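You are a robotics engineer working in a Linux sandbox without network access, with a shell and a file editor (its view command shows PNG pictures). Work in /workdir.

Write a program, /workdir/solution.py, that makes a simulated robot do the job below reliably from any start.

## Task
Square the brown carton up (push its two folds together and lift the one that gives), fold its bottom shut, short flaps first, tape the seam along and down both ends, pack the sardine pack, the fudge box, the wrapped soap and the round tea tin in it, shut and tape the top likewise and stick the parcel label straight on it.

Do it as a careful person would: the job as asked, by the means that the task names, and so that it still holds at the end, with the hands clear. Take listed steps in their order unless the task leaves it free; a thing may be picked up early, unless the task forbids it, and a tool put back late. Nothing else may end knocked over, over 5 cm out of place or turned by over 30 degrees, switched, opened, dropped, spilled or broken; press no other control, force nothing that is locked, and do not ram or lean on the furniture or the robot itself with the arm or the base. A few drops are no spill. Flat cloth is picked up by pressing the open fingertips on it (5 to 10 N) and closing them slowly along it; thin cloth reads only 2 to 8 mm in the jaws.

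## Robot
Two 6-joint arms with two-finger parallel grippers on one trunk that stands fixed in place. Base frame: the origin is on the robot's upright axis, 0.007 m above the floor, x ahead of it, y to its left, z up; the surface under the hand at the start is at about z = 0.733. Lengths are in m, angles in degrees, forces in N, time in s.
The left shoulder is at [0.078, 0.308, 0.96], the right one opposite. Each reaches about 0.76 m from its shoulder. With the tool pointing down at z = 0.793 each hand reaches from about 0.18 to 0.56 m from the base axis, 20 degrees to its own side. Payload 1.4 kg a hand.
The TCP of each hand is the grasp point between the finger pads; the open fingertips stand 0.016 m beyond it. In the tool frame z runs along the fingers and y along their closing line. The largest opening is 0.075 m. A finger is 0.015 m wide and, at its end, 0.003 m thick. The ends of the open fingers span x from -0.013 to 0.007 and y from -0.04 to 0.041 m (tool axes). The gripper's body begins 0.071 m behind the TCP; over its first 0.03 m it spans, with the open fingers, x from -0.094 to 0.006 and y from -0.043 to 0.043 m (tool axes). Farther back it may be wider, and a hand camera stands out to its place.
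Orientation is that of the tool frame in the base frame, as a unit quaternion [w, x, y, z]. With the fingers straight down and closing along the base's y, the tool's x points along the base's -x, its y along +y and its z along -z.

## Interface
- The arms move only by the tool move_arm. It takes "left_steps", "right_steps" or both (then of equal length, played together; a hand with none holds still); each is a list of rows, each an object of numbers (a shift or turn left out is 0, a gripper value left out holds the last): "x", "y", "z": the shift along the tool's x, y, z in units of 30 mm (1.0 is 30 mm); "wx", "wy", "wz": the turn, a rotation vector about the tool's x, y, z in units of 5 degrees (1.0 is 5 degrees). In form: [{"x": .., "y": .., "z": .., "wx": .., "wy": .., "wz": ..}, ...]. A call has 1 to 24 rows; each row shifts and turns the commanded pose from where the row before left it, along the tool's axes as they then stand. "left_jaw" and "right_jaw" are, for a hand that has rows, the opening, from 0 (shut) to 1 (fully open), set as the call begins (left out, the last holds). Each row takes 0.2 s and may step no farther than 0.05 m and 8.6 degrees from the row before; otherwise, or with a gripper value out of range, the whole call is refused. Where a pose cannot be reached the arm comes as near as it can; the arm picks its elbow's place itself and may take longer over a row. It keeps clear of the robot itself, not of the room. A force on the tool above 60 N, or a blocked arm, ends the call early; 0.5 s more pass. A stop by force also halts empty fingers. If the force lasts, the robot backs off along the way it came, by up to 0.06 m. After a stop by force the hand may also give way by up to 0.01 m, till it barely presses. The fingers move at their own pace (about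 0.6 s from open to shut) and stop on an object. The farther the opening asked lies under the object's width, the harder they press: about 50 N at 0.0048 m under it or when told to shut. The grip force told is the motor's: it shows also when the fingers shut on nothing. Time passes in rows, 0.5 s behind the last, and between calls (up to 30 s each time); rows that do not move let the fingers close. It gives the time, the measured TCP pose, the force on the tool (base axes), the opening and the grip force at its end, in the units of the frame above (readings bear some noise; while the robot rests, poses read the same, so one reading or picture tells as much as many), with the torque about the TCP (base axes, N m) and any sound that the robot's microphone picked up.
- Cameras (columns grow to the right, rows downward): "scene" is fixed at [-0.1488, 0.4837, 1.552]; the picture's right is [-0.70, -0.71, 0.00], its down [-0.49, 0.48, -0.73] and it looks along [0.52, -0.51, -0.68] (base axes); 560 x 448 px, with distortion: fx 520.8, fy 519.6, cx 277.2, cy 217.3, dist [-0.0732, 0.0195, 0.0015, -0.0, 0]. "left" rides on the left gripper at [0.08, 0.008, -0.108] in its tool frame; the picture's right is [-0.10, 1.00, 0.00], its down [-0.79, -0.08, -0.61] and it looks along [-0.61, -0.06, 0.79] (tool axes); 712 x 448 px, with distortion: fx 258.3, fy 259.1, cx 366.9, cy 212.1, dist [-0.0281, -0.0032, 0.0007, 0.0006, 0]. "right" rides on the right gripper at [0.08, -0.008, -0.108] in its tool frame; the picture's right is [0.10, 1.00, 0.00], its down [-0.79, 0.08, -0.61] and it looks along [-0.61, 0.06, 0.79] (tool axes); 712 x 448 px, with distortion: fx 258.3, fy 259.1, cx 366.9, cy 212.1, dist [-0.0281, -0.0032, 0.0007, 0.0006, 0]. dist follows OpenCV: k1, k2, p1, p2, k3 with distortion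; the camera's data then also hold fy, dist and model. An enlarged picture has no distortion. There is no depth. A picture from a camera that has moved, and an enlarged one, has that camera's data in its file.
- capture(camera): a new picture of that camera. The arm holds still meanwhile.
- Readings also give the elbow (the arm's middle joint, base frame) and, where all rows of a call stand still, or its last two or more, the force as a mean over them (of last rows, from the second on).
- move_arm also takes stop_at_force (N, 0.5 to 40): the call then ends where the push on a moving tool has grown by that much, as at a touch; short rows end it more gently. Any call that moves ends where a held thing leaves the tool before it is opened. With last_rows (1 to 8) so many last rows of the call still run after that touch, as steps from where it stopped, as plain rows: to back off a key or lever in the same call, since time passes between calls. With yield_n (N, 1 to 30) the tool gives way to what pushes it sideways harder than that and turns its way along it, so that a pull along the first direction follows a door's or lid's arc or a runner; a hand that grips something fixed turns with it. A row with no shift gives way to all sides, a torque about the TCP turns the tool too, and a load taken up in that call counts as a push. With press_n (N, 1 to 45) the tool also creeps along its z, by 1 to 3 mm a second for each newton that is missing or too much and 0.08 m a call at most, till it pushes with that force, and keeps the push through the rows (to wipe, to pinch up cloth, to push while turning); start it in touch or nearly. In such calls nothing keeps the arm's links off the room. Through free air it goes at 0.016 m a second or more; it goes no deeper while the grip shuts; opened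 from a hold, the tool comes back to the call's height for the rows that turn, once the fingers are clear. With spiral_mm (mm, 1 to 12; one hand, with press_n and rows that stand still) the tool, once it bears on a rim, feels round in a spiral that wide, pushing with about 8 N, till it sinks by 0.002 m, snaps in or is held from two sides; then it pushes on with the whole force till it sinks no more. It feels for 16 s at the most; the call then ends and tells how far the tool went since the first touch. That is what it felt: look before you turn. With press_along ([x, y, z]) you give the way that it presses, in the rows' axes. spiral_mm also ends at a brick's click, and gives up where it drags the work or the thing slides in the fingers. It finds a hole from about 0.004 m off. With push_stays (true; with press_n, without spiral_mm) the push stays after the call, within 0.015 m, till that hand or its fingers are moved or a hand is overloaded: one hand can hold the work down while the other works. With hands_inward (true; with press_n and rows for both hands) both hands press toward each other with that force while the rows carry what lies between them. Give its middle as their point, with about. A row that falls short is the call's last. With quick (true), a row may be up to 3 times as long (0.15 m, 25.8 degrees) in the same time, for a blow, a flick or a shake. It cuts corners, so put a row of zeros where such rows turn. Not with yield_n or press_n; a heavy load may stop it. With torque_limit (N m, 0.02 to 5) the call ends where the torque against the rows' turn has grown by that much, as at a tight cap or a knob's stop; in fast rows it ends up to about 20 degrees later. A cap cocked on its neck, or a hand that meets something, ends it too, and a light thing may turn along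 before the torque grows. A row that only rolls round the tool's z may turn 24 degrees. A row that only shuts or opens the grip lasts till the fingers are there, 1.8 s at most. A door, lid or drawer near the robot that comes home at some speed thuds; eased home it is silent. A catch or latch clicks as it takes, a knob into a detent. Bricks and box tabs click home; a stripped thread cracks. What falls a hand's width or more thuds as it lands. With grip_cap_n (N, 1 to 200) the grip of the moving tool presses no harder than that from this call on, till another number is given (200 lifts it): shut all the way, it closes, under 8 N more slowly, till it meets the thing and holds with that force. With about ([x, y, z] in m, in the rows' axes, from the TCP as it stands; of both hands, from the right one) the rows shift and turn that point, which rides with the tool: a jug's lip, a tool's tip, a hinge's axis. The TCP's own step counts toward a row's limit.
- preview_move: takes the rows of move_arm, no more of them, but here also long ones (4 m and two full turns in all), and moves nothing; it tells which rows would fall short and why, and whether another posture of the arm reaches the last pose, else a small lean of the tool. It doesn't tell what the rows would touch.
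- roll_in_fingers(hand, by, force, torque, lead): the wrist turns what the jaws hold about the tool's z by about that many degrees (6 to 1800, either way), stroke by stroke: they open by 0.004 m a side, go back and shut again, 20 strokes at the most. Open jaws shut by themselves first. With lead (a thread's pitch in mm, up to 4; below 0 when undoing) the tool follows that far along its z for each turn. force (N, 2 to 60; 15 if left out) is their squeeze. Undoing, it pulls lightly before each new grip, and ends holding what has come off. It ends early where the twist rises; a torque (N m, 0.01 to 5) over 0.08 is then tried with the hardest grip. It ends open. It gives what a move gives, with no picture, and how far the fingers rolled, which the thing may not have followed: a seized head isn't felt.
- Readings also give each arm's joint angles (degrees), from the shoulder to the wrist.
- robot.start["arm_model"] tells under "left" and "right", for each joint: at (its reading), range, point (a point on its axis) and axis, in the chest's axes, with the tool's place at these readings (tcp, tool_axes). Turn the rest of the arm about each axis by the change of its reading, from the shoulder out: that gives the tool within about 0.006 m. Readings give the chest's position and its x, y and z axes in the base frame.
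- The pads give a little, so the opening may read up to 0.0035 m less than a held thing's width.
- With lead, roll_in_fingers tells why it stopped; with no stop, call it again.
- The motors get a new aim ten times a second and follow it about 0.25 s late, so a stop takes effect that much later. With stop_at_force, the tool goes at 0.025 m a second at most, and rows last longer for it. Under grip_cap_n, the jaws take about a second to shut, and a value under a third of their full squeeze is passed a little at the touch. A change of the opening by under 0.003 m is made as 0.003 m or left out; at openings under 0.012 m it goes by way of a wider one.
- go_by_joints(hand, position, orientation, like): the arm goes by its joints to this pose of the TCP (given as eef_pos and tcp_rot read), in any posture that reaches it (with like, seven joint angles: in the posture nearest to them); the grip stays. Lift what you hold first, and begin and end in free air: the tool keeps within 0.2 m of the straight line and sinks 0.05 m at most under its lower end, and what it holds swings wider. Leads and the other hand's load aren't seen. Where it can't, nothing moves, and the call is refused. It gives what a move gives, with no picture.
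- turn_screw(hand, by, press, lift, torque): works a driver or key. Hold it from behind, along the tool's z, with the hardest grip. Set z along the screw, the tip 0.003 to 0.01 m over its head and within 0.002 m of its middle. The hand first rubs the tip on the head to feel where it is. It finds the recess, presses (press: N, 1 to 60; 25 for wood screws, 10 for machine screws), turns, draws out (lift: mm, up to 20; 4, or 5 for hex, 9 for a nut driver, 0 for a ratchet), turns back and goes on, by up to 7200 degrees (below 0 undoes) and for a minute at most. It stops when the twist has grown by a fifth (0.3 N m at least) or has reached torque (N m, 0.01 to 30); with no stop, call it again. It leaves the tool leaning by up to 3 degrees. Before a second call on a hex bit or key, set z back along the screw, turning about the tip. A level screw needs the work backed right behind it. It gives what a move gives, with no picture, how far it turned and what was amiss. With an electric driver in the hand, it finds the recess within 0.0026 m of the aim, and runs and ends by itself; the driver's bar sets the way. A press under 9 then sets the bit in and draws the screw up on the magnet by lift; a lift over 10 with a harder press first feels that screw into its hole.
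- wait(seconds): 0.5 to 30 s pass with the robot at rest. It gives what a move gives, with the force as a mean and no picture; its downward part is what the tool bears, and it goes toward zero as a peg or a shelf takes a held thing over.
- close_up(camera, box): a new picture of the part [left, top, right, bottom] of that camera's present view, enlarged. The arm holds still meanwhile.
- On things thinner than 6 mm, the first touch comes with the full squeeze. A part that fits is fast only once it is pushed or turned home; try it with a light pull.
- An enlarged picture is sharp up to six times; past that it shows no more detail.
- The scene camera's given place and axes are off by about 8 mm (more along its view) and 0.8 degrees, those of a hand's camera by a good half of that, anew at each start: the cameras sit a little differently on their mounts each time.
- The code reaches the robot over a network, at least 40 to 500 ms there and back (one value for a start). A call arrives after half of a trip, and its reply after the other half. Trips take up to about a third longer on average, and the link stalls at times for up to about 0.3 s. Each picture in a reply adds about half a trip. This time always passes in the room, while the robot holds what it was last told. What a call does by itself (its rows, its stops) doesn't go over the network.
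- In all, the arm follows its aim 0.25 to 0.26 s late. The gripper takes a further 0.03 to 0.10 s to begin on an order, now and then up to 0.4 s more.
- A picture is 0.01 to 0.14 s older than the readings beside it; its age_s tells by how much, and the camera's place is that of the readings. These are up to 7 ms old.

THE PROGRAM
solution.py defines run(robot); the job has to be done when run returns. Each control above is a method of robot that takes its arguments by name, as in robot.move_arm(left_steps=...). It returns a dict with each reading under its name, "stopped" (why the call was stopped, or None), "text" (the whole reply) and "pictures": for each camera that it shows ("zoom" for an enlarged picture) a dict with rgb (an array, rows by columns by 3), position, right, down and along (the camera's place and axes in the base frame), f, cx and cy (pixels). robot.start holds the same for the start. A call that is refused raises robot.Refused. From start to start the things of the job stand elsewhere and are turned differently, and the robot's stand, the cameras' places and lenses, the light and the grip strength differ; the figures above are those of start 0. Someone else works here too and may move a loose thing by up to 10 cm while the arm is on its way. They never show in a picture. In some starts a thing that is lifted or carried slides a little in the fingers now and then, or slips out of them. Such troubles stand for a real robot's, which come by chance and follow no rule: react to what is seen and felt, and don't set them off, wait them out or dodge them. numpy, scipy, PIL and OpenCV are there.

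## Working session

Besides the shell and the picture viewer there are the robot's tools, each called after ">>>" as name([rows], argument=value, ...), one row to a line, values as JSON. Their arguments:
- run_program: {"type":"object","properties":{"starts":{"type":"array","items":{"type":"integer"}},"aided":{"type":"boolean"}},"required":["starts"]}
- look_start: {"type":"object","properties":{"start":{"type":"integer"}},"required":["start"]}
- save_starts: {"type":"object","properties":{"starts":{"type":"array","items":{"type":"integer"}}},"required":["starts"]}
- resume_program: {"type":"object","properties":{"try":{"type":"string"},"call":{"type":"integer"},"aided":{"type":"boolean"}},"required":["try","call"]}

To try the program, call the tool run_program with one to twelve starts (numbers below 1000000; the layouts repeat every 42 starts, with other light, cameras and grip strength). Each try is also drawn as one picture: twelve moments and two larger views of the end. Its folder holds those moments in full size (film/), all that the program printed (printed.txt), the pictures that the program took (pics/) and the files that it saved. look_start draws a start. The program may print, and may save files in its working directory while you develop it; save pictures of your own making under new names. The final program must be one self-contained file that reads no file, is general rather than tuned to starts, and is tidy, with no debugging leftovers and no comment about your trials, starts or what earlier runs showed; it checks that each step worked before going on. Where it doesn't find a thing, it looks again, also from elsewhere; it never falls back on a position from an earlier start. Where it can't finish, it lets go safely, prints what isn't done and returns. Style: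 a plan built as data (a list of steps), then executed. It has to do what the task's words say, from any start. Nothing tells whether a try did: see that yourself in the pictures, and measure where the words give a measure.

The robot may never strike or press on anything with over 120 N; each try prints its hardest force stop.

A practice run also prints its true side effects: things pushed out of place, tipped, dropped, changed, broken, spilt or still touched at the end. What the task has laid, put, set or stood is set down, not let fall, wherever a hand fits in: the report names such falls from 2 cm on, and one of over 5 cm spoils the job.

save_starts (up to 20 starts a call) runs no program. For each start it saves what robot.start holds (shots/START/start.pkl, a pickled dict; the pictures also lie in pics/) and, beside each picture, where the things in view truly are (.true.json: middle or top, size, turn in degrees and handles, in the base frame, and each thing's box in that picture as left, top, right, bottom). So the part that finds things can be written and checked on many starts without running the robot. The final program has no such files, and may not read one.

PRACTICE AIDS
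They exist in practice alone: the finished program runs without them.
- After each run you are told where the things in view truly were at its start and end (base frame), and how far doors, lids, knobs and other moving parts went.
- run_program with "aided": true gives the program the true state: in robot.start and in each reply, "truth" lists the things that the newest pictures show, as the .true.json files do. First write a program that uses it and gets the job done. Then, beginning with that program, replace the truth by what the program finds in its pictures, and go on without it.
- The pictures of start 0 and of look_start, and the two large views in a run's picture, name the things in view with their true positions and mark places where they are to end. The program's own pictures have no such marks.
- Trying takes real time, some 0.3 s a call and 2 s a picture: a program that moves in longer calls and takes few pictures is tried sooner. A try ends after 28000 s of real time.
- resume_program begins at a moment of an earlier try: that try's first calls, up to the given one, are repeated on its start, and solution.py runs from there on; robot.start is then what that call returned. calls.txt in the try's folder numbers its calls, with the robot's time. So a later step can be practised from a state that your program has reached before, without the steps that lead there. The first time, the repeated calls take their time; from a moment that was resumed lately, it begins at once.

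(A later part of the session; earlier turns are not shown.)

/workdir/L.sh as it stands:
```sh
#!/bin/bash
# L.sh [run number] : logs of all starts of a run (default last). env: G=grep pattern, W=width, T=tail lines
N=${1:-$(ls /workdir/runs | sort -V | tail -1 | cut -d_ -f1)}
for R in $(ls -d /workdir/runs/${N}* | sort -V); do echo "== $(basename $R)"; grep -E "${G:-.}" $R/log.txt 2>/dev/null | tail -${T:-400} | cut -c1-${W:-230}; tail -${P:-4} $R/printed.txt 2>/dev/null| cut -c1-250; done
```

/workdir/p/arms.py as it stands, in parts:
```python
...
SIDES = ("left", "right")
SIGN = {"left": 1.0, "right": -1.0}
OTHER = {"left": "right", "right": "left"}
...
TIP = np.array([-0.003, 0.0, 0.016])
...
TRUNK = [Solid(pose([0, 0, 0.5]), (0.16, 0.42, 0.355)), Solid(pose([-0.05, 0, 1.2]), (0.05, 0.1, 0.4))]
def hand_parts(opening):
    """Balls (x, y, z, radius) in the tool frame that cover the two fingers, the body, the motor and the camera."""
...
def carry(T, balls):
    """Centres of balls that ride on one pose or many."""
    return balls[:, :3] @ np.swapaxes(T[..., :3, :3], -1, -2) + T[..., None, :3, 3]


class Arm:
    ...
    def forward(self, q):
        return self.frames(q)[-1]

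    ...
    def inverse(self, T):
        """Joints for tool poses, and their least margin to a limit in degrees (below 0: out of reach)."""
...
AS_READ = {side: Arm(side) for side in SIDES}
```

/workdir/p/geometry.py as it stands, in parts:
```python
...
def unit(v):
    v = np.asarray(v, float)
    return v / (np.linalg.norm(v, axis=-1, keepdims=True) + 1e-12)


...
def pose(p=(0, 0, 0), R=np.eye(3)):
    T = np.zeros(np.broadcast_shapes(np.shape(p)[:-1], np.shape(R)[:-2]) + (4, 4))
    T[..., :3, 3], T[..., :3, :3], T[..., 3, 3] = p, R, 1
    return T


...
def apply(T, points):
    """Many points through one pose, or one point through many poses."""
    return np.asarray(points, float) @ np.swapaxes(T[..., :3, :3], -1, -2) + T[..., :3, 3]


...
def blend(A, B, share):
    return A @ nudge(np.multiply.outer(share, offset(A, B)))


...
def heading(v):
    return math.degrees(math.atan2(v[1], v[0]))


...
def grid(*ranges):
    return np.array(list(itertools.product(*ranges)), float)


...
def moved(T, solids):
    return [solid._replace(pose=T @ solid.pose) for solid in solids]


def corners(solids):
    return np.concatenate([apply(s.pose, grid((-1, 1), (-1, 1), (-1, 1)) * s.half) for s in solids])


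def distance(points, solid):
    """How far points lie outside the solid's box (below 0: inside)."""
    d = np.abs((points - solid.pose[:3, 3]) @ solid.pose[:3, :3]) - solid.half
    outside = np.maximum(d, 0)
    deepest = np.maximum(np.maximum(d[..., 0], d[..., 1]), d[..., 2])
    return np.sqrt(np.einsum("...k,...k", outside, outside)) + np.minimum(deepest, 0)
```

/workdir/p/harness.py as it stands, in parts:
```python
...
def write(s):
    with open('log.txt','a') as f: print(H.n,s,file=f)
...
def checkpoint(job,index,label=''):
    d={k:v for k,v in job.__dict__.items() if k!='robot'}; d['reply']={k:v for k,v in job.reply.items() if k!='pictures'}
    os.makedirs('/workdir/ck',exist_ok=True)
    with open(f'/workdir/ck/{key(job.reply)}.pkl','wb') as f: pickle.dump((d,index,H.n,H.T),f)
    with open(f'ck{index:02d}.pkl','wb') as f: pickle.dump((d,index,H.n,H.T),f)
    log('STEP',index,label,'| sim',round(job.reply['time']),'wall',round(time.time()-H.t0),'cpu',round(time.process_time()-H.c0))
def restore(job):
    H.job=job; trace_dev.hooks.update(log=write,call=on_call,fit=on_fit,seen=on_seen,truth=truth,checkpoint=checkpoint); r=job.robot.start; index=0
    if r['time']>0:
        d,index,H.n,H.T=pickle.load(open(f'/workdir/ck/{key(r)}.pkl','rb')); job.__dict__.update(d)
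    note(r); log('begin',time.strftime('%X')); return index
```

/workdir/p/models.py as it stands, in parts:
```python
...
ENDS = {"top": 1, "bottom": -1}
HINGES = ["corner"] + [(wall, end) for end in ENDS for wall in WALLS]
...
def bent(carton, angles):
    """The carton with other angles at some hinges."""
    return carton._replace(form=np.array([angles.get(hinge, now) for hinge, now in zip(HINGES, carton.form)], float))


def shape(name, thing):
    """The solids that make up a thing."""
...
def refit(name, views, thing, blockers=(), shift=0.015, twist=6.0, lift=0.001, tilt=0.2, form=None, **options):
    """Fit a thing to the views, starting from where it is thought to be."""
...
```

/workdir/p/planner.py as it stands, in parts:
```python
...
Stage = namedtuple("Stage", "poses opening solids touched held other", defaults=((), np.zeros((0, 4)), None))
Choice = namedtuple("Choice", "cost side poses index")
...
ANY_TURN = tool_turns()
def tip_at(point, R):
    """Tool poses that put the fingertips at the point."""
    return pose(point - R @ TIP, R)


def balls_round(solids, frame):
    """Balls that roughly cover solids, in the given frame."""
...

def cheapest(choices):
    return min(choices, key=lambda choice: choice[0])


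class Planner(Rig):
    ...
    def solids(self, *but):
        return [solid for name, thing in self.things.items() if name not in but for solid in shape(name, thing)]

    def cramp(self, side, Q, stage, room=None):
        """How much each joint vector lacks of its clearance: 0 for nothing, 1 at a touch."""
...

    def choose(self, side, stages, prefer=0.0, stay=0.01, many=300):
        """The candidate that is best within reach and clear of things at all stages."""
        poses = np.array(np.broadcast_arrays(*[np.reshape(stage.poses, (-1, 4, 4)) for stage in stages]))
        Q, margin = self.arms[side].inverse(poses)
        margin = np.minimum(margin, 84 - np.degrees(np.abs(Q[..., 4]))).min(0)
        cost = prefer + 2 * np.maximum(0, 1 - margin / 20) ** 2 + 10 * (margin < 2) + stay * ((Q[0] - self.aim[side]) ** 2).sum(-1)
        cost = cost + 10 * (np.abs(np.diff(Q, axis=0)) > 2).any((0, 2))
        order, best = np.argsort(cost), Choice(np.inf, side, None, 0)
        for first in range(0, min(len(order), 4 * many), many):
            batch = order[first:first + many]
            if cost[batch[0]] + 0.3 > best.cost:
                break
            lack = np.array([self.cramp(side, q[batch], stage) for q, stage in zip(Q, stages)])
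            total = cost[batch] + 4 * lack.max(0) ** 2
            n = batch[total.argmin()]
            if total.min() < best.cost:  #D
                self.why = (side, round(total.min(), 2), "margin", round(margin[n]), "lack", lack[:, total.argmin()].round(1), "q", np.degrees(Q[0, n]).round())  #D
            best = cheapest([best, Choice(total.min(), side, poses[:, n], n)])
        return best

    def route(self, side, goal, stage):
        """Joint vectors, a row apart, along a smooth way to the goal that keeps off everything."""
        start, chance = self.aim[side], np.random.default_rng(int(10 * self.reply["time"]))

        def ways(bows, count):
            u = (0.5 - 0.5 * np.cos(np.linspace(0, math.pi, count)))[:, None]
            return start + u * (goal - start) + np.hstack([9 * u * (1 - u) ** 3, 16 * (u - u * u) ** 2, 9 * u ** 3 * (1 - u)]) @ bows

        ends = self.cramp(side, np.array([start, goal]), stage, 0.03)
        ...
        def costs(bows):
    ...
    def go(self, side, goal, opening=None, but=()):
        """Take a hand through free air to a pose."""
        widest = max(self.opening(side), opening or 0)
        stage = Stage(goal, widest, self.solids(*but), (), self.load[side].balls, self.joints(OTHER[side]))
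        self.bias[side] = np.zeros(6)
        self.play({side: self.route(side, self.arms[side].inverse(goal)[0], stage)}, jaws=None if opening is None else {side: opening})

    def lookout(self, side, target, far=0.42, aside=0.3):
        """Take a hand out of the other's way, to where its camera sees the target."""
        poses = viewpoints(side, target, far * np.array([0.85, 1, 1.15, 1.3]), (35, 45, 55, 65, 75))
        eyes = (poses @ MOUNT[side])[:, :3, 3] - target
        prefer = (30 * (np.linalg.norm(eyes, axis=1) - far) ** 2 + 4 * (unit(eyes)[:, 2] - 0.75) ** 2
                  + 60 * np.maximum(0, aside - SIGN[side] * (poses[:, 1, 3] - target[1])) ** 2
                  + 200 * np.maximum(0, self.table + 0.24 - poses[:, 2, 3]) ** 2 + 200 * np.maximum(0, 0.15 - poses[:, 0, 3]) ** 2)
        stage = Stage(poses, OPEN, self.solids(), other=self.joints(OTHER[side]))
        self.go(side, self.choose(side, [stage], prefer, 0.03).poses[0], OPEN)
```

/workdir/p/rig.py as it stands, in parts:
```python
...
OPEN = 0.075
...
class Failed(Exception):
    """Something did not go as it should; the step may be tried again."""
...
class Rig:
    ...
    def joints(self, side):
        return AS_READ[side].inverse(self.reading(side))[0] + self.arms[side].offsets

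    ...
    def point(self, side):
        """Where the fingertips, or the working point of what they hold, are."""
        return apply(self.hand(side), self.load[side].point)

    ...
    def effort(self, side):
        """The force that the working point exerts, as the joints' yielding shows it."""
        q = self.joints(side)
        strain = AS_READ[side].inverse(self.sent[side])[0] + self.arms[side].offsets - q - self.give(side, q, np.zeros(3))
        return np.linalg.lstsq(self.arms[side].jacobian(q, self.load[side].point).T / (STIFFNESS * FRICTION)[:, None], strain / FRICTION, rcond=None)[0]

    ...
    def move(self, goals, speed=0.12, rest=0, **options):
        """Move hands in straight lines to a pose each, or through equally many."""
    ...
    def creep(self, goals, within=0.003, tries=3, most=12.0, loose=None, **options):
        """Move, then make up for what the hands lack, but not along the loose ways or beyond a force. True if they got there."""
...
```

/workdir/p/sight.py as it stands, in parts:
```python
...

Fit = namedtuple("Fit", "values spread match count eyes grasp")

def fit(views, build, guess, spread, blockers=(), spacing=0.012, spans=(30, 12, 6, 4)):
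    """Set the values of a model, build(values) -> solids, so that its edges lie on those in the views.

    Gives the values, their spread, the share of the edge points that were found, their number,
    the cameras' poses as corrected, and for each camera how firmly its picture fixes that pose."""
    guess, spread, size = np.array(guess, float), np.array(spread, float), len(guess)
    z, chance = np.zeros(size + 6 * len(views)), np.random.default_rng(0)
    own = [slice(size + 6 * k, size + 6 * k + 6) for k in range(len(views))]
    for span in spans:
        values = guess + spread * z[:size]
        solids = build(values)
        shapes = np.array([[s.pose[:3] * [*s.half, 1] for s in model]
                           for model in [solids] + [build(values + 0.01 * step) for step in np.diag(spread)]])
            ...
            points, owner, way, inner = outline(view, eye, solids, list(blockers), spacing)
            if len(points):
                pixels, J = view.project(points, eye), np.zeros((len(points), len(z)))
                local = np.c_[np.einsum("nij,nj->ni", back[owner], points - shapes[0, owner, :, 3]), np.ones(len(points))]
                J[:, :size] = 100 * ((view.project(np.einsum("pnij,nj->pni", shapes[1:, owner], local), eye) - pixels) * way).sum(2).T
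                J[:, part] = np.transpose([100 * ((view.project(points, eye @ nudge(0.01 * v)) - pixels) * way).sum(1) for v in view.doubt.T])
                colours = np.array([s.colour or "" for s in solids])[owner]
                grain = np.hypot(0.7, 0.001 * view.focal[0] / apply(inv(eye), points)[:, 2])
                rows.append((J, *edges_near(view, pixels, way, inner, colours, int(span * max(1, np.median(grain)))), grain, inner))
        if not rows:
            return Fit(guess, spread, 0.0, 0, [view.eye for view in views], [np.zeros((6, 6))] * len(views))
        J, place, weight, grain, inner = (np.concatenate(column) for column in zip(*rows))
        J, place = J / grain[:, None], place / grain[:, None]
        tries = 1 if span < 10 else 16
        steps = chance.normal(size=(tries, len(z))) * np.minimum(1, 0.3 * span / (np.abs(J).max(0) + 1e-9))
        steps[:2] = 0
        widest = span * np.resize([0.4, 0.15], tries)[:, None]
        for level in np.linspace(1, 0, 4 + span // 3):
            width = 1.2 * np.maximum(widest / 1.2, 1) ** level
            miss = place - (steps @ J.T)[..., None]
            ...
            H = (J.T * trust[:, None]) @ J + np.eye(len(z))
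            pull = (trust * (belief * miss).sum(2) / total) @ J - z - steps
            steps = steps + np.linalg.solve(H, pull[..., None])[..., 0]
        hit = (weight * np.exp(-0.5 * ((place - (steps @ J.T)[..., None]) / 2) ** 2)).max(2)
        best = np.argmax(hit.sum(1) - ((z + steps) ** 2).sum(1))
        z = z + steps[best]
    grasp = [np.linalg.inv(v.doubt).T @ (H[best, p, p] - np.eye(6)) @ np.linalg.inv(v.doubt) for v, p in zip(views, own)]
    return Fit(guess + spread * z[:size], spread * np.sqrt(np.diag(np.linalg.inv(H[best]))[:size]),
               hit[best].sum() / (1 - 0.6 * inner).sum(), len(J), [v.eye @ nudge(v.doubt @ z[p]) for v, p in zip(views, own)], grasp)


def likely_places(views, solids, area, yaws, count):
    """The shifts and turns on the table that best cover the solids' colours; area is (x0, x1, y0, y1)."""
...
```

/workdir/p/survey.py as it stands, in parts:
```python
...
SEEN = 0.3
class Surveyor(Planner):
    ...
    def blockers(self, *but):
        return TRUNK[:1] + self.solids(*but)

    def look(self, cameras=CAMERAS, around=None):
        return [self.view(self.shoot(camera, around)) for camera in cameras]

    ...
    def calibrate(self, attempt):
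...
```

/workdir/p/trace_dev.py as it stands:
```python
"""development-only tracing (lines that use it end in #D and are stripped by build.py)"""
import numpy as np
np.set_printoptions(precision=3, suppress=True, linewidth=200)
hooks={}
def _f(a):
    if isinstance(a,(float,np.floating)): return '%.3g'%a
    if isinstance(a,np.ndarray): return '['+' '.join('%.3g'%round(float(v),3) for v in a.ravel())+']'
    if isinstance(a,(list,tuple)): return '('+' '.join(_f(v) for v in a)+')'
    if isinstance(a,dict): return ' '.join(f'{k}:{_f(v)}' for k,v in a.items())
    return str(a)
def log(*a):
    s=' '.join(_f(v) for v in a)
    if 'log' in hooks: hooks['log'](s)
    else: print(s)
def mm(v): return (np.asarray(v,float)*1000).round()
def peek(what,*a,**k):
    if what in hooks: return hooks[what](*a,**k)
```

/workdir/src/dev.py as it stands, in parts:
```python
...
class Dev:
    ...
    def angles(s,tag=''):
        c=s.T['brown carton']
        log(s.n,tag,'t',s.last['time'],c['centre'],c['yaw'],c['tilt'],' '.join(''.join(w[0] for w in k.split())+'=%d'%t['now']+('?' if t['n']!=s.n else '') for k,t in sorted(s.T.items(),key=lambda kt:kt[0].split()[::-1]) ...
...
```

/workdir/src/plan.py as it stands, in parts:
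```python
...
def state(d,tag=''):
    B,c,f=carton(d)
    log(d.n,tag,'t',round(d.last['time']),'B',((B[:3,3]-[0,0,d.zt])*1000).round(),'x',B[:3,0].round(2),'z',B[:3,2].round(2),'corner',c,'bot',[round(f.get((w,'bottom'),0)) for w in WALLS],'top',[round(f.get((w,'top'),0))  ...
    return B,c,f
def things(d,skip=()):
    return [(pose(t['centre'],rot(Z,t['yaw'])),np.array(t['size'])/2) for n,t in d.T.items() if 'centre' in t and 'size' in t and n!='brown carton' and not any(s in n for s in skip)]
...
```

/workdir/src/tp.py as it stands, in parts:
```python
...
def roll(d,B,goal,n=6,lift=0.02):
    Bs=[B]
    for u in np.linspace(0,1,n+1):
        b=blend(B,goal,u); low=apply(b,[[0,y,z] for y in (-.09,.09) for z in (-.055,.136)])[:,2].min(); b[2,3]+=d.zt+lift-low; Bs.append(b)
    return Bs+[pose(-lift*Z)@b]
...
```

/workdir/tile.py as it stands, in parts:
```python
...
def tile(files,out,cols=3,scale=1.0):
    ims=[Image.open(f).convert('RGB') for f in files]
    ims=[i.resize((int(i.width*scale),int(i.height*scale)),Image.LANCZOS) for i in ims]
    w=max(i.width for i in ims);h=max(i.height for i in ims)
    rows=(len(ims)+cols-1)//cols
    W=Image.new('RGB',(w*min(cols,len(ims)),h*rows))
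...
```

```bash
cd /workdir; python3 - <<'E'
s=open('p/planner.py').read()
a=s.index('    def choose('); b=s.index('    def route(')
s=s[:a]+'''    def rate(self, side, stages, prefer=0.0, stay=0.01, slack=np.inf):
        """What each candidate costs in reach and clearance; those that cannot come within slack of the best get no cost."""
        Q, margin = self.arms[side].inverse(stacked(stages))
        margin = np.minimum(margin, 84 - np.degrees(np.abs(Q[..., 4]))).min(0)
        cost = prefer + 2 * np.maximum(0, 1 - margin / 20) ** 2 + 10 * (margin < 2) + stay * ((Q[0] - self.aim[side]) ** 2).sum(-1)
        cost = cost + 10 * (np.abs(np.diff(Q, axis=0)) > 2.2).any((0, 2))
        order, total = np.argsort(cost), np.full(len(cost), np.inf)
        for first in range(0, min(len(order), 1500), 150):
            batch = order[first:first + 150]
            if first and cost[batch[0]] > min(total.min() + slack, cost.min() + 10):
                break
            lack = np.array([self.cramp(side, q[batch], stage) for q, stage in zip(Q, stages)])
            total[batch] = cost[batch] + 4 * lack.max(0) ** 2
            if total[batch].min() == total.min():  #D
                n = total[batch].argmin()  #D
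                self.why = (side, round(total.min(), 2), "margin", round(margin[batch[n]]), "lack", lack[:, n].round(1), "q", np.degrees(Q[0, batch[n]]).round())  #D
        return total

    def choose(self, side, stages, prefer=0.0, stay=0.01):
        """The candidate that is best within reach and clear of things at all stages."""
        total = self.rate(side, stages, prefer, stay, -0.2)
        return Choice(total.min(), side, stacked(stages)[:, total.argmin()], total.argmin())

'''+s[b:]
s=s.replace('''def cheapest(''','''def stacked(stages):
    return np.array(np.broadcast_arrays(*[np.reshape(stage.poses, (-1, 4, 4)) for stage in stages]))


def cheapest(''')
s=s.replace('''        stage = Stage(poses, OPEN, self.solids(), other=self.joints(OTHER[side]))
        self.go(side, self.choose(side, [stage], prefer, 0.03).poses[0], OPEN)
''','''        Q, margin = self.arms[side].inverse(poses)
        poses, prefer = poses[margin > 0], prefer[margin > 0]
        parts = self.arms[side].balls(Q[margin > 0], hand_parts(0)[3])[0] - target
        prefer += np.maximum(0, 1 - np.linalg.norm(np.cross(parts, unit(self.scene["position"] - target)), axis=2) / 0.2).mean(1) * 3
        stage = Stage(poses, OPEN, self.solids(), other=self.joints(OTHER[side]))
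        self.go(side, self.choose(side, [stage], prefer, 0.03).poses[0])
''')
open('p/planner.py','w').write(s)

s=open('p/sight.py').read()
s=s.replace('"values spread match count eyes grasp")','"values spread match count eyes grasp proof")')
s=s.replace('''    the cameras' poses as corrected, and for each camera how firmly its picture fixes that pose."""''','''    the cameras' poses as corrected, for each camera how firmly its picture fixes that pose,
    and for each solid by how much its edges that were found outweigh those that were not."""''')
s=s.replace('np.median(grain)))), grain, inner))','np.median(grain)))), grain, inner, owner))')
s=s.replace('[np.zeros((6, 6))] * len(views))','[np.zeros((6, 6))] * len(views), np.zeros(len(solids)))')
s=s.replace('J, place, weight, grain, inner = (','J, place, weight, grain, inner, owner = (')
s=s.replace('''for v, p in zip(views, own)], grasp)''','''for v, p in zip(views, own)], grasp,
               np.bincount(owner, hit[best] - 0.35 * (1 - 0.6 * inner), len(solids)))''')
open('p/sight.py','w').write(s)
E
cat > p/handler.py <<'E'
from survey import *

# ---------------------------------------------------------------- keeping track of the things, picking and placing

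FAIR, DOABLE = 3.0, 9.0


def ground(T, table):
    """The level frame on the table under a pose, with x along its heading."""
    return pose([*T[:2, 3], table], rot(Z, heading(T[:3, 0])))


def resting(carton, table):
    """The carton, let down or raised till it touches the table."""
    return carton._replace(pose=pose((table - corners(shape("carton", carton))[:, 2].min()) * Z) @ carton.pose)


def shifts_about(point, steps):
    """Poses for rows of (x, y, turn about the upright through the point)."""
    return pose(point + np.c_[steps[:, :2], 0 * steps[:, 0]], rot(Z, steps[:, 2])) @ pose(-point)


class Handler(Surveyor):
    """Looks at a thing again before each use, and moves things from place to place."""

    @property
    def carton(self):
        return self.things["carton"]

    def fit_carton(self, views, guess, play):
        """Fit the carton, and try other angles for each flap that doesn't show where it should."""
        options = dict(blockers=self.blockers("carton"), lift=0.002, tilt=1.0)
        seen = refit("carton", views, guess, form=play, **options)
        for n, hinge in enumerate(HINGES[1:], 1):
            if play[n] > 5 and seen.fit.proof[3 + n] < 0 and seen.score > SEEN:
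                others = [refit("carton", views, bent(seen.thing, {hinge: a}), shift=0.003, twist=1, form=np.where(np.arange(9) == n, 15, 2),
                                spans=(20, 8, 4), **options) for a in range(0, 121, 24)]
                seen = max([seen] + others, key=lambda s: s.fit.proof.sum() + 3 * (s is seen))
        return seen

    def watch(self, *guesses, free=SIDES):
        """Look at the carton, and take the best fit from these guesses of its state. The free hands may move to see more."""
        guesses = guesses or [self.carton]
        middle = guesses[0].pose[:3, 3]
        play = np.array([8 if hinge == "corner" or ENDS[hinge[1]] * guesses[0].pose[2, 2] > -0.5 else 2 for hinge in HINGES])
        for attempt in range(3):
            for side in free if attempt else ():
                self.lookout(side, middle, 0.3 + 0.12 * attempt, 0.3 - 0.1 * attempt)
            views = self.look(around=None if attempt else middle + 1.2 * (corners(shape("carton", guesses[0])) - middle))
            found = [self.fit_carton(views, guess, play) for guess in guesses]
            for guess in guesses if max(seen.score for seen in found) < 0.55 else ():
                way = guess._replace(pose=inv(ground(guess.pose, 0)) @ guess.pose)
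                yaws = heading(guess.pose[:3, 0]) + np.arange(-80, 81, 10)
                for place in likely_places(views, shape("carton", way), np.repeat(middle[:2], 2) + [-0.2, 0.2, -0.2, 0.2], yaws, 3):
                    found.append(self.fit_carton(views, way._replace(pose=place @ way.pose), play))
            seen = max(found, key=lambda s: s.score)
            peek("seen", self, "carton", views, seen)  #D
            if seen.score > 0.5 - 0.05 * attempt:
                self.things["carton"] = seen.thing
                return seen.thing
        raise Failed("the carton is not as it should be")

    def step_back(self, *sides):
        for side in sides or SIDES:
            self.lookout(side, self.carton.pose[:3, 3])

    def crowding(self, places, solids, room, *but):
        """What it costs to move solids by each of these poses: for nearness to other things and to the rim of the free table."""
        balls = balls_round(solids, pose())
        centres = carry(places, balls)
        near = np.min([(distance(centres, solid) - balls[:, 3]).min(-1) for solid in self.solids(*but) + TRUNK], 0)
        outward = unit(np.roll(self.free, -1, 0) - self.free)[:, ::-1] * [1, -1]
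        beyond = (centres[..., :2] @ outward.T - (outward * self.free).sum(1)).max((-1, -2))
        return 6 * np.maximum(0, 1 - near / room) ** 2 + 20 * (near < 0) + (np.maximum(0, beyond) / 0.02) ** 2

    def come_to(self, choices, opening=0.0):
        """Take each hand through free air to the first pose of its choice, and settle it there."""
        for choice in choices:
            self.go(choice.side, choice.poses[0], opening)
        self.creep({choice.side: choice.poses[0] for choice in choices}, tries=2)
E
cat > p/former.py <<'E'
from handler import *

# ---------------------------------------------------------------- forming the carton

# The ways in which the four edges of the shut fingers run from their tip.
FINGER_EDGES = grid((0, -1), (-0.29, 0.29), [-1])
FINE_TURN = (ANY_TURN[:, None] @ rot(Z, np.array([0, 10]))).reshape(-1, 3, 3)


def slant(turns, outward, up=Z):
    """By how many degrees the shut fingers' foremost edge leans outward from upright."""
    edges = turns @ FINGER_EDGES.T
    return np.degrees(np.arctan2(outward @ edges, up @ edges)).min(-1)


def on_table(poses, table):
    """The tool poses, raised as far as it takes to keep the fingertips out of the table."""
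    lowest = carry(poses, hand_parts(0)[0][:2])[..., 2].min(-1)
    return pose(np.maximum(0, table + 0.002 - lowest)[..., None] * Z) @ poses


class Former(Handler):
    """Squares the carton, turns it over and folds its flaps."""

    def fold_pushes(self, carton, corners_):
        """For both hands: the ways of their tips at the two folds, from above the table through these corner angles."""
        G, choices, others = ground(carton.pose, self.table), [], [None] * (len(corners_) + 2)
        for side in SIDES:
            out = SIGN[side] * G[:3, 0]
            turns = FINE_TURN[np.abs(slant(FINE_TURN, out) - 10) < 6]
            turns, along = np.tile(turns, (3, 1, 1)), np.repeat([0, -0.022, 0.022], len(turns))
            folds = [[0.122, 0, 0.003] if side == "left" else [-0.122 - 0.168 * math.cos(a), 0, max(0.008, 0.168 * math.sin(a) - 0.005)]
                     for a in np.radians(corners_)]
            poses = [on_table(tip_at(apply(G, fold + along[:, None] * Y), turns), self.table) for fold in folds]
            poses = [pose(0.016 * out + 0.045 * Z) @ poses[0], pose(0.012 * out) @ poses[0]] + poses
            stages = [Stage(P, 0, self.solids("carton"), shape("carton", bent(carton, {"corner": a})), other=q)
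                      for P, a, q in zip(poses, np.r_[2, 2, np.minimum(corners_, 80)], others)]
            prefer = 20 * np.abs(along) + ((slant(turns, out) - 10) / 8) ** 2 + 2 * (turns[:, :, 2] @ out + 0.55) ** 2 + (turns[:, :, 2] @ G[:3, 1]) ** 2
            choices.append(self.choose(side, stages, prefer))
            log("   folds", self.why, along[choices[-1].index], choices[-1].poses[0][:3, 2] @ G[:3, :3], choices[-1].poses[0][:3, 0] @ G[:3, :3])  #D
            others = self.arms[side].inverse(choices[-1].poses)[0]
        return choices

    def square(self, attempt):
        """Push the flat carton's folds together, and lift the right one till the walls stand square."""
        carton = self.watch()
        steps = ((2, 34, 20), (12, 30, 18), (25, 18, 10), (40, 11, 6), (60, 9, 4), (75, 8, 3), (90, 8, 3))
        left, right = self.fold_pushes(carton, [a for a, _, _ in steps])
        self.come_to([left, right])
        self.creep({"left": left.poses[1], "right": right.poses[1]}, speed=0.08, tries=2)
        for n, (corner, force, counter) in enumerate(steps, 2):
            way = unit(apply(left.poses[n], TIP) - apply(right.poses[n], TIP))
            push = {"left": -counter * unit(way * [1, 1, 0]) - (3 + 0.5 * counter) * Z, "right": force * way + 2 * Z}
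            self.move({"left": left.poses[n], "right": right.poses[n]}, 0.07, 8 * (n == 2), push=push)
            self.shoot("scene", corners(shape("carton", carton)))  #D
            peek("truth", (corner, [(mm(apply(inv(ground(carton.pose, self.table)), self.point(k))), self.effort(k).round()) for k in SIDES]))  #D
E
cat > solution.py <<'E'
import os; os.environ['OPENBLAS_NUM_THREADS']='1'
import sys; sys.path.insert(0,'/workdir/p')
from former import *
import harness
def run(robot):
    j=Former(robot); i=harness.restore(j)
    try:
        if i<1: j.calibrate(0); harness.checkpoint(j,1)
        j.square(0); harness.checkpoint(j,2)
    except Failed as e: log('FAILED',e)
E
cat > t/dry.py <<'E'
from common import *
from survey import *
import copy
LAY=pickle.load(open('/workdir/t/lay.pkl','rb')); st=pickle.load(open('/workdir/shots/9/start.pkl','rb'))
def make(cls,n):
    class Fake:
        start=st; Refused=KeyError; t=0
        def move_arm(s,**k):
            s.t+=.7+.2*max([len(b) for a,b in k.items() if 'steps' in a]+[0]); r=dict(j.reply,stopped=None,text='',time=s.t)
            for h in SIDES:
                T=AS_READ[h].forward(j.aim[h]); r[h+'_eef_pos']=T[:3,3]; r[h+'_tcp_rot']=np.roll(Rotation.from_matrix(T[:3,:3]).as_quat(),1)
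                if h+'_jaw' in k: r[h+'_grip_width']=k[h+'_jaw']*.075
            return r
        wait=move_arm
    class Dry(cls):
        def shoot(s,*a,**k): pass
        def watch(s,*g,**k):
            if g: s.things['carton']=g[0]
            return s.carton
        def locate(s,name,*a,**k): return s.things[name]
    j=Dry(Fake()); j.table,j.things=copy.deepcopy(LAY[n]); j.home=dict(j.things)
    feet=corners([s for s in j.solids() if s.colour]); j.free=cv2.convexHull(feet[feet[:,2]<j.table+.02,:2].astype(np.float32))[:,0].astype(float)
    j.step_back(); return j
E
cd t; python3 -c "
from dry import *
from former import *
for n in LAY:
    print(n); j=make(Former,n); t=time.time()
    try: j.square(0)
    except Failed as e: print('FAILED',e)
print(time.time()-t)
"
```

```text
0
   folds (left 2.92 margin 61 lack [0 0.7 0.3 0.3 0.3 0.3 0.3 0.6 0.8] q [-44 34 24 -4 -7 -41]) 0.022 [-0.476 -0.351 -0.806] [-0.05 0.926 -0.374]
   folds (right 5.49 margin 11 lack [0 0 0 0.9 1 1 1 0.9 1] q [-56 40 16 43 31 76]) 0.022 [0.418 -0.332 -0.846] [0.612 -0.585 0.532]
1
   folds (left 1.61 margin 12 lack [0 0.3 0.2 0.2 0.2 0.2 0.2 0.2 0.2] q [-38 68 -41 34 -37 -6]) 0.022 [-0.666 -0.254 -0.701] [0.1 0.901 -0.421]
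   folds (right 7.88 margin 35 lack [0 0.9 0.7 1 1 1.1 1.1 1.1 1.3] q [-63 31 18 45 21 -12]) 0.022 [0.327 -0.162 -0.931] [0.435 0.9 -0.004]
2
   folds (left 1.19 margin 67 lack [0 0.5 0.3 0.3 0.3 0.3 0.3 0.3 0.4] q [-50 41 10 0 -16 -29]) 0 [-0.564 -0.336 -0.754] [0.041 0.901 -0.432]
   folds (right 7.58 margin 31 lack [0 0.2 0.1 1 1.1 1.1 1.2 1.2 1.3] q [-70 33 15 48 20 -19]) 0 [0.293 -0.217 -0.931] [0.586 0.81 -0.004]
3
   folds (left 0.94 margin 18 lack [0 0 0 0 0 0 0 0.2 0.4] q [-57 38 14 12 -29 100]) 0 [-0.557 0.267 -0.787] [0.041 -0.937 -0.347]
   folds (right 6.56 margin 26 lack [0 0 0 1.1 1.2 1.2 1.2 1.2 1.2] q [-62 54 -13 62 30 59]) 0 [0.357 -0.397 -0.846] [0.635 -0.561 0.531]
5
   folds (left 11.3 margin 7 lack [0.5 1.5 1.4 1.4 1.4 1.4 1.4 1.4 1.4] q [-31 73 -46 10 -15 -13]) -0.022 [-0.449 -0.677 -0.583] [-0.05 0.671 -0.74]
   folds (right 7.55 margin 26 lack [0 0 0 1 1.1 1.1 1.2 1.2 1.3] q [-38 55 -25 54 21 15]) 0 [0.297 -0.212 -0.931] [0.574 0.819 -0.004]
6
   folds (left 0.85 margin 25 lack [0 0.1 0.1 0.1 0.1 0.1 0.1 0.2 0.4] q [-41 58 -24 20 -22 -21]) 0 [-0.56 -0.344 -0.754] [0.029 0.901 -0.432]
   folds (right 7.57 margin 33 lack [0 0.8 1 1 1.1 1.1 1.2 1.2 1.3] q [-55 41 0 50 21 -4]) 0 [0.296 -0.213 -0.931] [0.576 0.818 -0.004]
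7
   folds (left 1.3 margin 26 lack [0 0.3 0.2 0.2 0.2 0.2 0.2 0.2 0.4] q [-46 59 -20 4 -13 -20]) 0.022 [-0.607 -0.429 -0.669] [0.169 0.753 -0.637]
   folds (right 10 margin 20 lack [0 1.5 1.4 0.5 0.6 0.8 0.8 0.7 1.5] q [-58 63 -31 61 55 -74]) 0 [0.557 -0.604 -0.57] [-0.107 0.628 -0.771]
8
   folds (left 2.59 margin 60 lack [0 0.6 0.2 0.2 0.2 0.2 0.2 0.5 0.7] q [-48 30 25 -1 -4 -35]) 0 [-0.459 -0.373 -0.806] [0.062 0.892 -0.448]
   folds (right 7.01 margin 13 lack [0 0 0 0.8 0.9 0.9 0.9 0.8 1.2] q [-66 34 22 49 29 74]) 0.022 [0.433 -0.312 -0.846] [0.518 -0.682 0.517]
10
   folds (left 0.73 margin 48 lack [0 0.4 0.4 0.4 0.4 0.4 0.4 0.4 0.4] q [-49 31 37 -27 14 -45]) 0 [-0.703 -0.32 -0.636] [0.263 0.714 -0.649]
   folds (right 18.4 margin 4 lack [0 1.7 1.7 1.8 1.7 1.6 1.7 1.7 2] q [-26 76 -55 49 41 31]) 0.022 [0.087 -0.701 -0.708] [0.995 0.099 0.024]
11
   folds (left 1.22 margin 65 lack [0 0.1 0 0 0 0 0 0.3 0.5] q [-23 42 9 8 -18 -24]) 0 [-0.517 -0.287 -0.806] [0.069 0.925 -0.374]
   folds (right 8.34 margin 3 lack [0 0.3 0.2 1.1 1.2 1.2 1.2 1.2 1.1] q [-28 51 -4 36 31 89]) 0 [0.371 -0.383 -0.846] [0.76 -0.398 0.514]
16
   folds (left 4.47 margin 7 lack [0 0.7 0.8 0.8 0.8 0.8 0.8 0.8 0.8] q [-25 74 -50 32 -42 9]) 0.022 [-0.614 -0.493 -0.616] [0.025 0.768 -0.64]
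   folds (right 7.07 margin 8 lack [0 0 0 1.1 1.2 1.2 1.2 1.2 1.2] q [-42 52 -7 70 17 43]) 0 [0.36 0.348 -0.865] [0.74 0.458 0.492]
18
   folds (left 2 margin 30 lack [0 0.3 0.1 0.1 0.1 0.1 0.1 0.5 0.7] q [-58 21 39 1 -16 88]) 0 [-0.492 0.233 -0.839] [-0.02 -0.966 -0.256]
   folds (right 9.35 margin 21 lack [0 1.4 1.3 1.1 1.2 1.3 1.4 1.4 1.3] q [-25 56 -29 62 10 36]) -0.022 [0.09 -0.156 -0.984] [0.996 0.041 0.084]
9
   folds (left 1.49 margin 48 lack [0 0.4 0.5 0.5 0.5 0.5 0.5 0.5 0.5] q [-12 35 20 14 -36 7]) 0.022 [-0.604 -0.259 -0.754] [0.16 0.887 -0.432]
   folds (right 9.16 margin 23 lack [0 0 0 1 1.1 1.2 1.3 1.2 1.4] q [-17 26 27 35 10 64]) 0 [0.165 -0.074 -0.984] [0.94 0.315 0.134]
0.3242523670196533
```

```bash
cd /workdir; python3 - <<'E'
s=open('p/former.py').read()
s=s.replace('''shape("carton", bent(carton, {"corner": a})), other=q)''','''moved(pose(-0.009 * out), shape("carton", bent(carton, {"corner": a}))), other=q)''')
s=s.replace('''            log("   folds", self.why, along[choices[-1].index], choices[-1].poses[0][:3, 2] @ G[:3, :3], choices[-1].poses[0][:3, 0] @ G[:3, :3])  #D
''','''            self.whys = getattr(self, "whys", [])[-1:] + [(self.why, along[choices[-1].index], choices[-1].poses[0][:3, 2] @ G[:3, :3], choices[-1].poses[0][:3, 0] @ G[:3, :3])]  #D
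''')
s=s.replace('''    def square(self''','''    def flat_place(self, carton):
        """The nearest pose of the flat carton in which both folds can be pushed well, and what that costs."""
        solids = shape("carton", carton)
        steps = grid(np.arange(-0.15, 0.1, 0.03), np.arange(-0.08, 0.09, 0.02), np.arange(-40, 41, 8))
        places = shifts_about(corners(solids).mean(0), steps)
        inner = [solid._replace(half=np.maximum(np.array(solid.half) - 0.01, 0.001)) for solid in solids]
        cost = self.crowding(places, inner, 0.02, 0.05, "carton") + 1.5 + 8 * np.hypot(*steps[:, :2].T) + np.abs(steps[:, 2]) / 50
        cost[np.abs(steps).sum(1).argmin()] = 0
        return cheapest_of(cost, lambda n: (sum(c.cost for c in self.fold_pushes(carton._replace(pose=places[n] @ carton.pose), (2, 40, 90))), places[n]))

    def slide_flat(self, carton, place):
        """Slide the flat carton under the fingertips of both hands."""
        G, choices, others = ground(carton.pose, self.table), [], [None] * 7
        for side, spots in (("left", (0.09, 0.04)), ("right", (-0.24, -0.17))):
            turns, points = np.tile(ANY_TURN, (2, 1, 1)), np.repeat(spots, len(ANY_TURN))[:, None] * X + 0.01 * Z
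            poses = [on_table(tip_at(apply(F, points), turns), self.table + 0.01) for F in blend(G, place @ G, np.linspace(0, 1, 5))]
            poses = [pose(0.04 * Z) @ poses[0], *poses, pose(0.04 * Z) @ poses[-1]]
            choices.append(self.choose(side, [Stage(P, 0, self.solids("carton"), other=q) for P, q in zip(poses, others)], 2 + 2 * turns[:, 2, 2]))
            log("   slide", self.why)  #D
            others = self.arms[side].inverse(choices[-1].poses)[0]
        self.come_to(choices)
        press = {side: -6 * Z for side in SIDES}
        self.move({c.side: c.poses[1] for c in choices}, push=press)
        self.creep({c.side: c.poses[2:-1] for c in choices}, 0.006, loose={side: Z for side in SIDES}, push=press)
        self.move({c.side: c.poses[-1] for c in choices})

    def lay_handy(self, attempt):
        """Slide the flat carton till both its folds can be pushed."""
        for _ in range(3):
            carton = self.watch()
            cost, place = self.flat_place(carton)
            log("   flat place", cost, mm((place @ carton.pose - carton.pose)[:2, 3]), heading(place[:3, 0]))  #D
            if np.allclose(place, np.eye(4)):
                return
            self.slide_flat(carton, place)
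            self.things["carton"] = carton._replace(pose=place @ carton.pose)
            self.step_back()

    def square(self''')
s=s.replace('''        self.come_to([left, right])
''','''        log("   folds", self.whys)  #D
        self.come_to([left, right])
''')
open('p/former.py','w').write(s)
s=open('p/handler.py').read()
s=s.replace('def crowding(self, places, solids, room, *but):','def crowding(self, places, solids, room, overhang, *but):').replace('np.maximum(0, beyond) / 0.02','np.maximum(0, beyond) / overhang')
s=s.replace('''class Handler''','''def cheapest_of(first_costs, plan, most=120):
    """Make plans in the order of their first costs for as long as that may pay. Gives the least sum of costs and its plan."""
    best = np.inf, None
    for n in np.argsort(first_costs)[:most]:
        if first_costs[n] + 0.5 < best[0]:
            cost, made = plan(n)
            best = cheapest([best, (first_costs[n] + cost, made)])
    return best


class Handler''')
open('p/handler.py','w').write(s)
E
cd t; python3 -c "
from dry import *
from former import *
for n in LAY:
    j=make(Former,n); t=time.time(); print(n,[round(c.cost,1) for c in j.fold_pushes(j.carton,(2,40,90))])
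    try: j.lay_handy(0); print('  ->',[round(c.cost,1) for c in j.fold_pushes(j.carton,(2,40,90))],round(time.time()-t,1))
    except Failed as e: print('FAILED',e)
" | sed 's/np.float64//g'
```

```text
0 [(1.9), (5.3)]
   flat place 7.18 [0 -20] 0
   slide (left 0.07 margin 20 lack [0 0 0 0 0 0 0] q [-44 56 -24 48 -7 -85])
   slide (right 0.03 margin 29 lack [0 0 0 0 0 0 0] q [-31 24 30 32 0 89])
   flat place 5.52 [0 0] 0
  -> [(0.2), (5.3)] 22.4
1 [(0.3), (5.1)]
   flat place 5.4 [0 0] 0
  -> [(0.3), (5.1)] 12.6
2 [(0.1), (5.5)]
   flat place 5.67 [0 0] 0
  -> [(0.1), (5.5)] 7.1
3 [(0.3), (5.5)]
   flat place 5.81 [0 0] 0
  -> [(0.3), (5.5)] 12.4
5 [(10.3), (5.6)]
   flat place 7.71 [-83 4] 16
   slide (left 0.81 margin 18 lack [0 0.1 0 0 0 0 0] q [-39 67 -33 6 7 -68])
   slide (right 0.03 margin 24 lack [0 0 0 0 0 0 0] q [-26 44 -6 48 -0 94])
   flat place 5.42 [0 0] 0
  -> [(0.1), (5.3)] 23.9
6 [(0.3), (5.5)]
   flat place 5.77 [0 0] 0
  -> [(0.3), (5.5)] 14.3
7 [(1.0), (10.0)]
   flat place 8.27 [-120 -20] 0
   slide (left 1.33 margin 16 lack [0 0 0 0 0.1 0.2 0] q [-55 72 -33 -7 -13 89])
   slide (right 0.03 margin 31 lack [0 0 0 0 0 0 0] q [-33 39 4 42 0 87])
   flat place 5.71 [0 0] 0
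  -> [(0.4), (5.4)] 23.5
8 [(1.0), (5.3)]
   flat place 6.27 [0 0] 0
  -> [(1.0), (5.3)] 12.7
10 [(0.3), (18.4)]
   flat place 7.99 [14 -25] -32
   slide (left 0.18 margin 17 lack [0 0 0 0 0 0 0] q [-43 48 -9 33 -2 -85])
   slide (right 0.05 margin 22 lack [0 0 0 0 0 0 0] q [-4 55 -26 57 -2 96])
   flat place 5.44 [0 0] 0
  -> [(0.1), (5.4)] 21.7
11 [(0.2), (5.4)]
   flat place 5.57 [0 0] 0
  -> [(0.2), (5.4)] 11.5
16 [(1.6), (5.3)]
   flat place 6.99 [0 0] 0
  -> [(1.6), (5.3)] 14.0
18 [(0.5), (9.3)]
   flat place 7.99 [34 -11] -24
   slide (left 0.04 margin 21 lack [0 0 0 0 0 0 0] q [-55 45 -10 51 2 -95])
   slide (right 0.03 margin 37 lack [0 0 0 0 0 0 0] q [-19 33 10 42 -1 81])
   flat place 5.85 [0 0] 0
  -> [(0.5), (5.3)] 30.5
9 [(0.5), (5.4)]
   flat place 5.85 [0 0] 0
  -> [(0.5), (5.4)] 13.1
```

```bash
cd /workdir; python3 - <<'E'
s=open('p/former.py').read()
a=s.index('def on_table'); b=s.index('class Former')
s=s[:a]+'''def tip_on(point, turns, *normals):
    """Tool poses whose shut fingertips touch, at the point, the faces with these normals."""
    return tip_at(point + sum((np.abs(n @ turns) @ [0.008, 0.003, 0])[..., None] * n for n in normals), turns)


'''+s[b:]
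s=s.replace('''[0.122, 0, 0.003] if side == "left" else [-0.122 - 0.168 * math.cos(a), 0, max(0.008, 0.168 * math.sin(a) - 0.005)]''','''[0.12, 0, 0] if side == "left" else [-0.124 - 0.166 * math.cos(a), 0, max(0.002, 0.168 * math.sin(a) - 0.008)]''')
s=s.replace('on_table(tip_at(apply(G, fold + along[:, None] * Y), turns), self.table)','tip_on(apply(G, fold + along[:, None] * Y), turns, out, Z)')
s=s.replace('on_table(tip_at(apply(F, points), turns), self.table + 0.01)','tip_on(apply(F, points), turns, Z)')
s=s.replace('''        cost[np.abs(steps).sum(1).argmin()] = 0
''','''        cost[np.abs(steps).sum(1).argmin()] = 0
''')
open('p/former.py','w').write(s)
E
cd t; python3 -c "
from dry import *
from former import *
import trace_dev; trace_dev.hooks['log']=lambda s: 'flat' in s and print(s,end=' ')
for n in LAY:
    j=make(Former,n); t=time.time(); print(n,[round(c.cost,1) for c in j.fold_pushes(j.carton,(2,40,90))],end=' ')
    try: j.lay_handy(0); print('  ->',[round(c.cost,1) for c in j.fold_pushes(j.carton,(2,40,90))],round(time.time()-t,1))
    except Failed as e: print('FAILED',e)
" | sed 's/np.float64//g'; cd ..; sed -i 's/j.square(0); harness.checkpoint(j,2)/j.lay_handy(0); harness.checkpoint(j,2); j.square(0); harness.checkpoint(j,3)/' solution.py
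```

```text
0 [(2.0), (3.2)]    flat place 4.47 [-12 -20] 8    flat place 2.65 [0 0] 0   -> [(0.2), (2.5)] 11.7
1 [(0.3), (2.7)]    flat place 2.93 [0 0] 0   -> [(0.3), (2.7)] 9.4
2 [(0.1), (3.5)]    flat place 3.64 [0 0] 0   -> [(0.1), (3.5)] 6.0
3 [(0.3), (2.5)]    flat place 2.73 [0 0] 0   -> [(0.3), (2.5)] 4.3
5 [(11.4), (3.3)]    flat place 5.45 [-72 3] 8    flat place 3.32 [0 0] 0   -> [(0.3), (3.0)] 22.8
6 [(0.2), (2.6)]    flat place 2.83 [0 0] 0   -> [(0.2), (2.6)] 4.5
7 [(1.0), (13.1)]    flat place 5.34 [-48 17] -8    flat place 3.16 [0 0] 0   -> [(0.6), (2.6)] 18.3
8 [(1.1), (3.1)]    flat place 4.16 [0 0] 0   -> [(1.1), (3.1)] 12.0
10 [(0.3), (26.5)]    flat place 5.68 [-39 11] -16    flat place 3.38 [0 0] 0   -> [(0.6), (2.7)] 21.2
11 [(0.2), (3.6)]    flat place 3.78 [0 0] 0   -> [(0.2), (3.6)] 11.3
16 [(1.7), (3.0)]    flat place 4.72 [0 0] 0   -> [(1.7), (3.0)] 14.4
18 [(0.5), (12.9)]    flat place 7.08 [46 9] -32    flat place 4.92 [0 0] 0   -> [(1.0), (3.9)] 30.4
9 [(0.5), (2.8)]    flat place 3.27 [0 0] 0   -> [(0.5), (2.8)] 11.3
```

```bash
cd /workdir; sed -i 's/pose(-0.009 \* out)/pose(-0.016 * out)/' p/former.py
```

```text
(no output)
```

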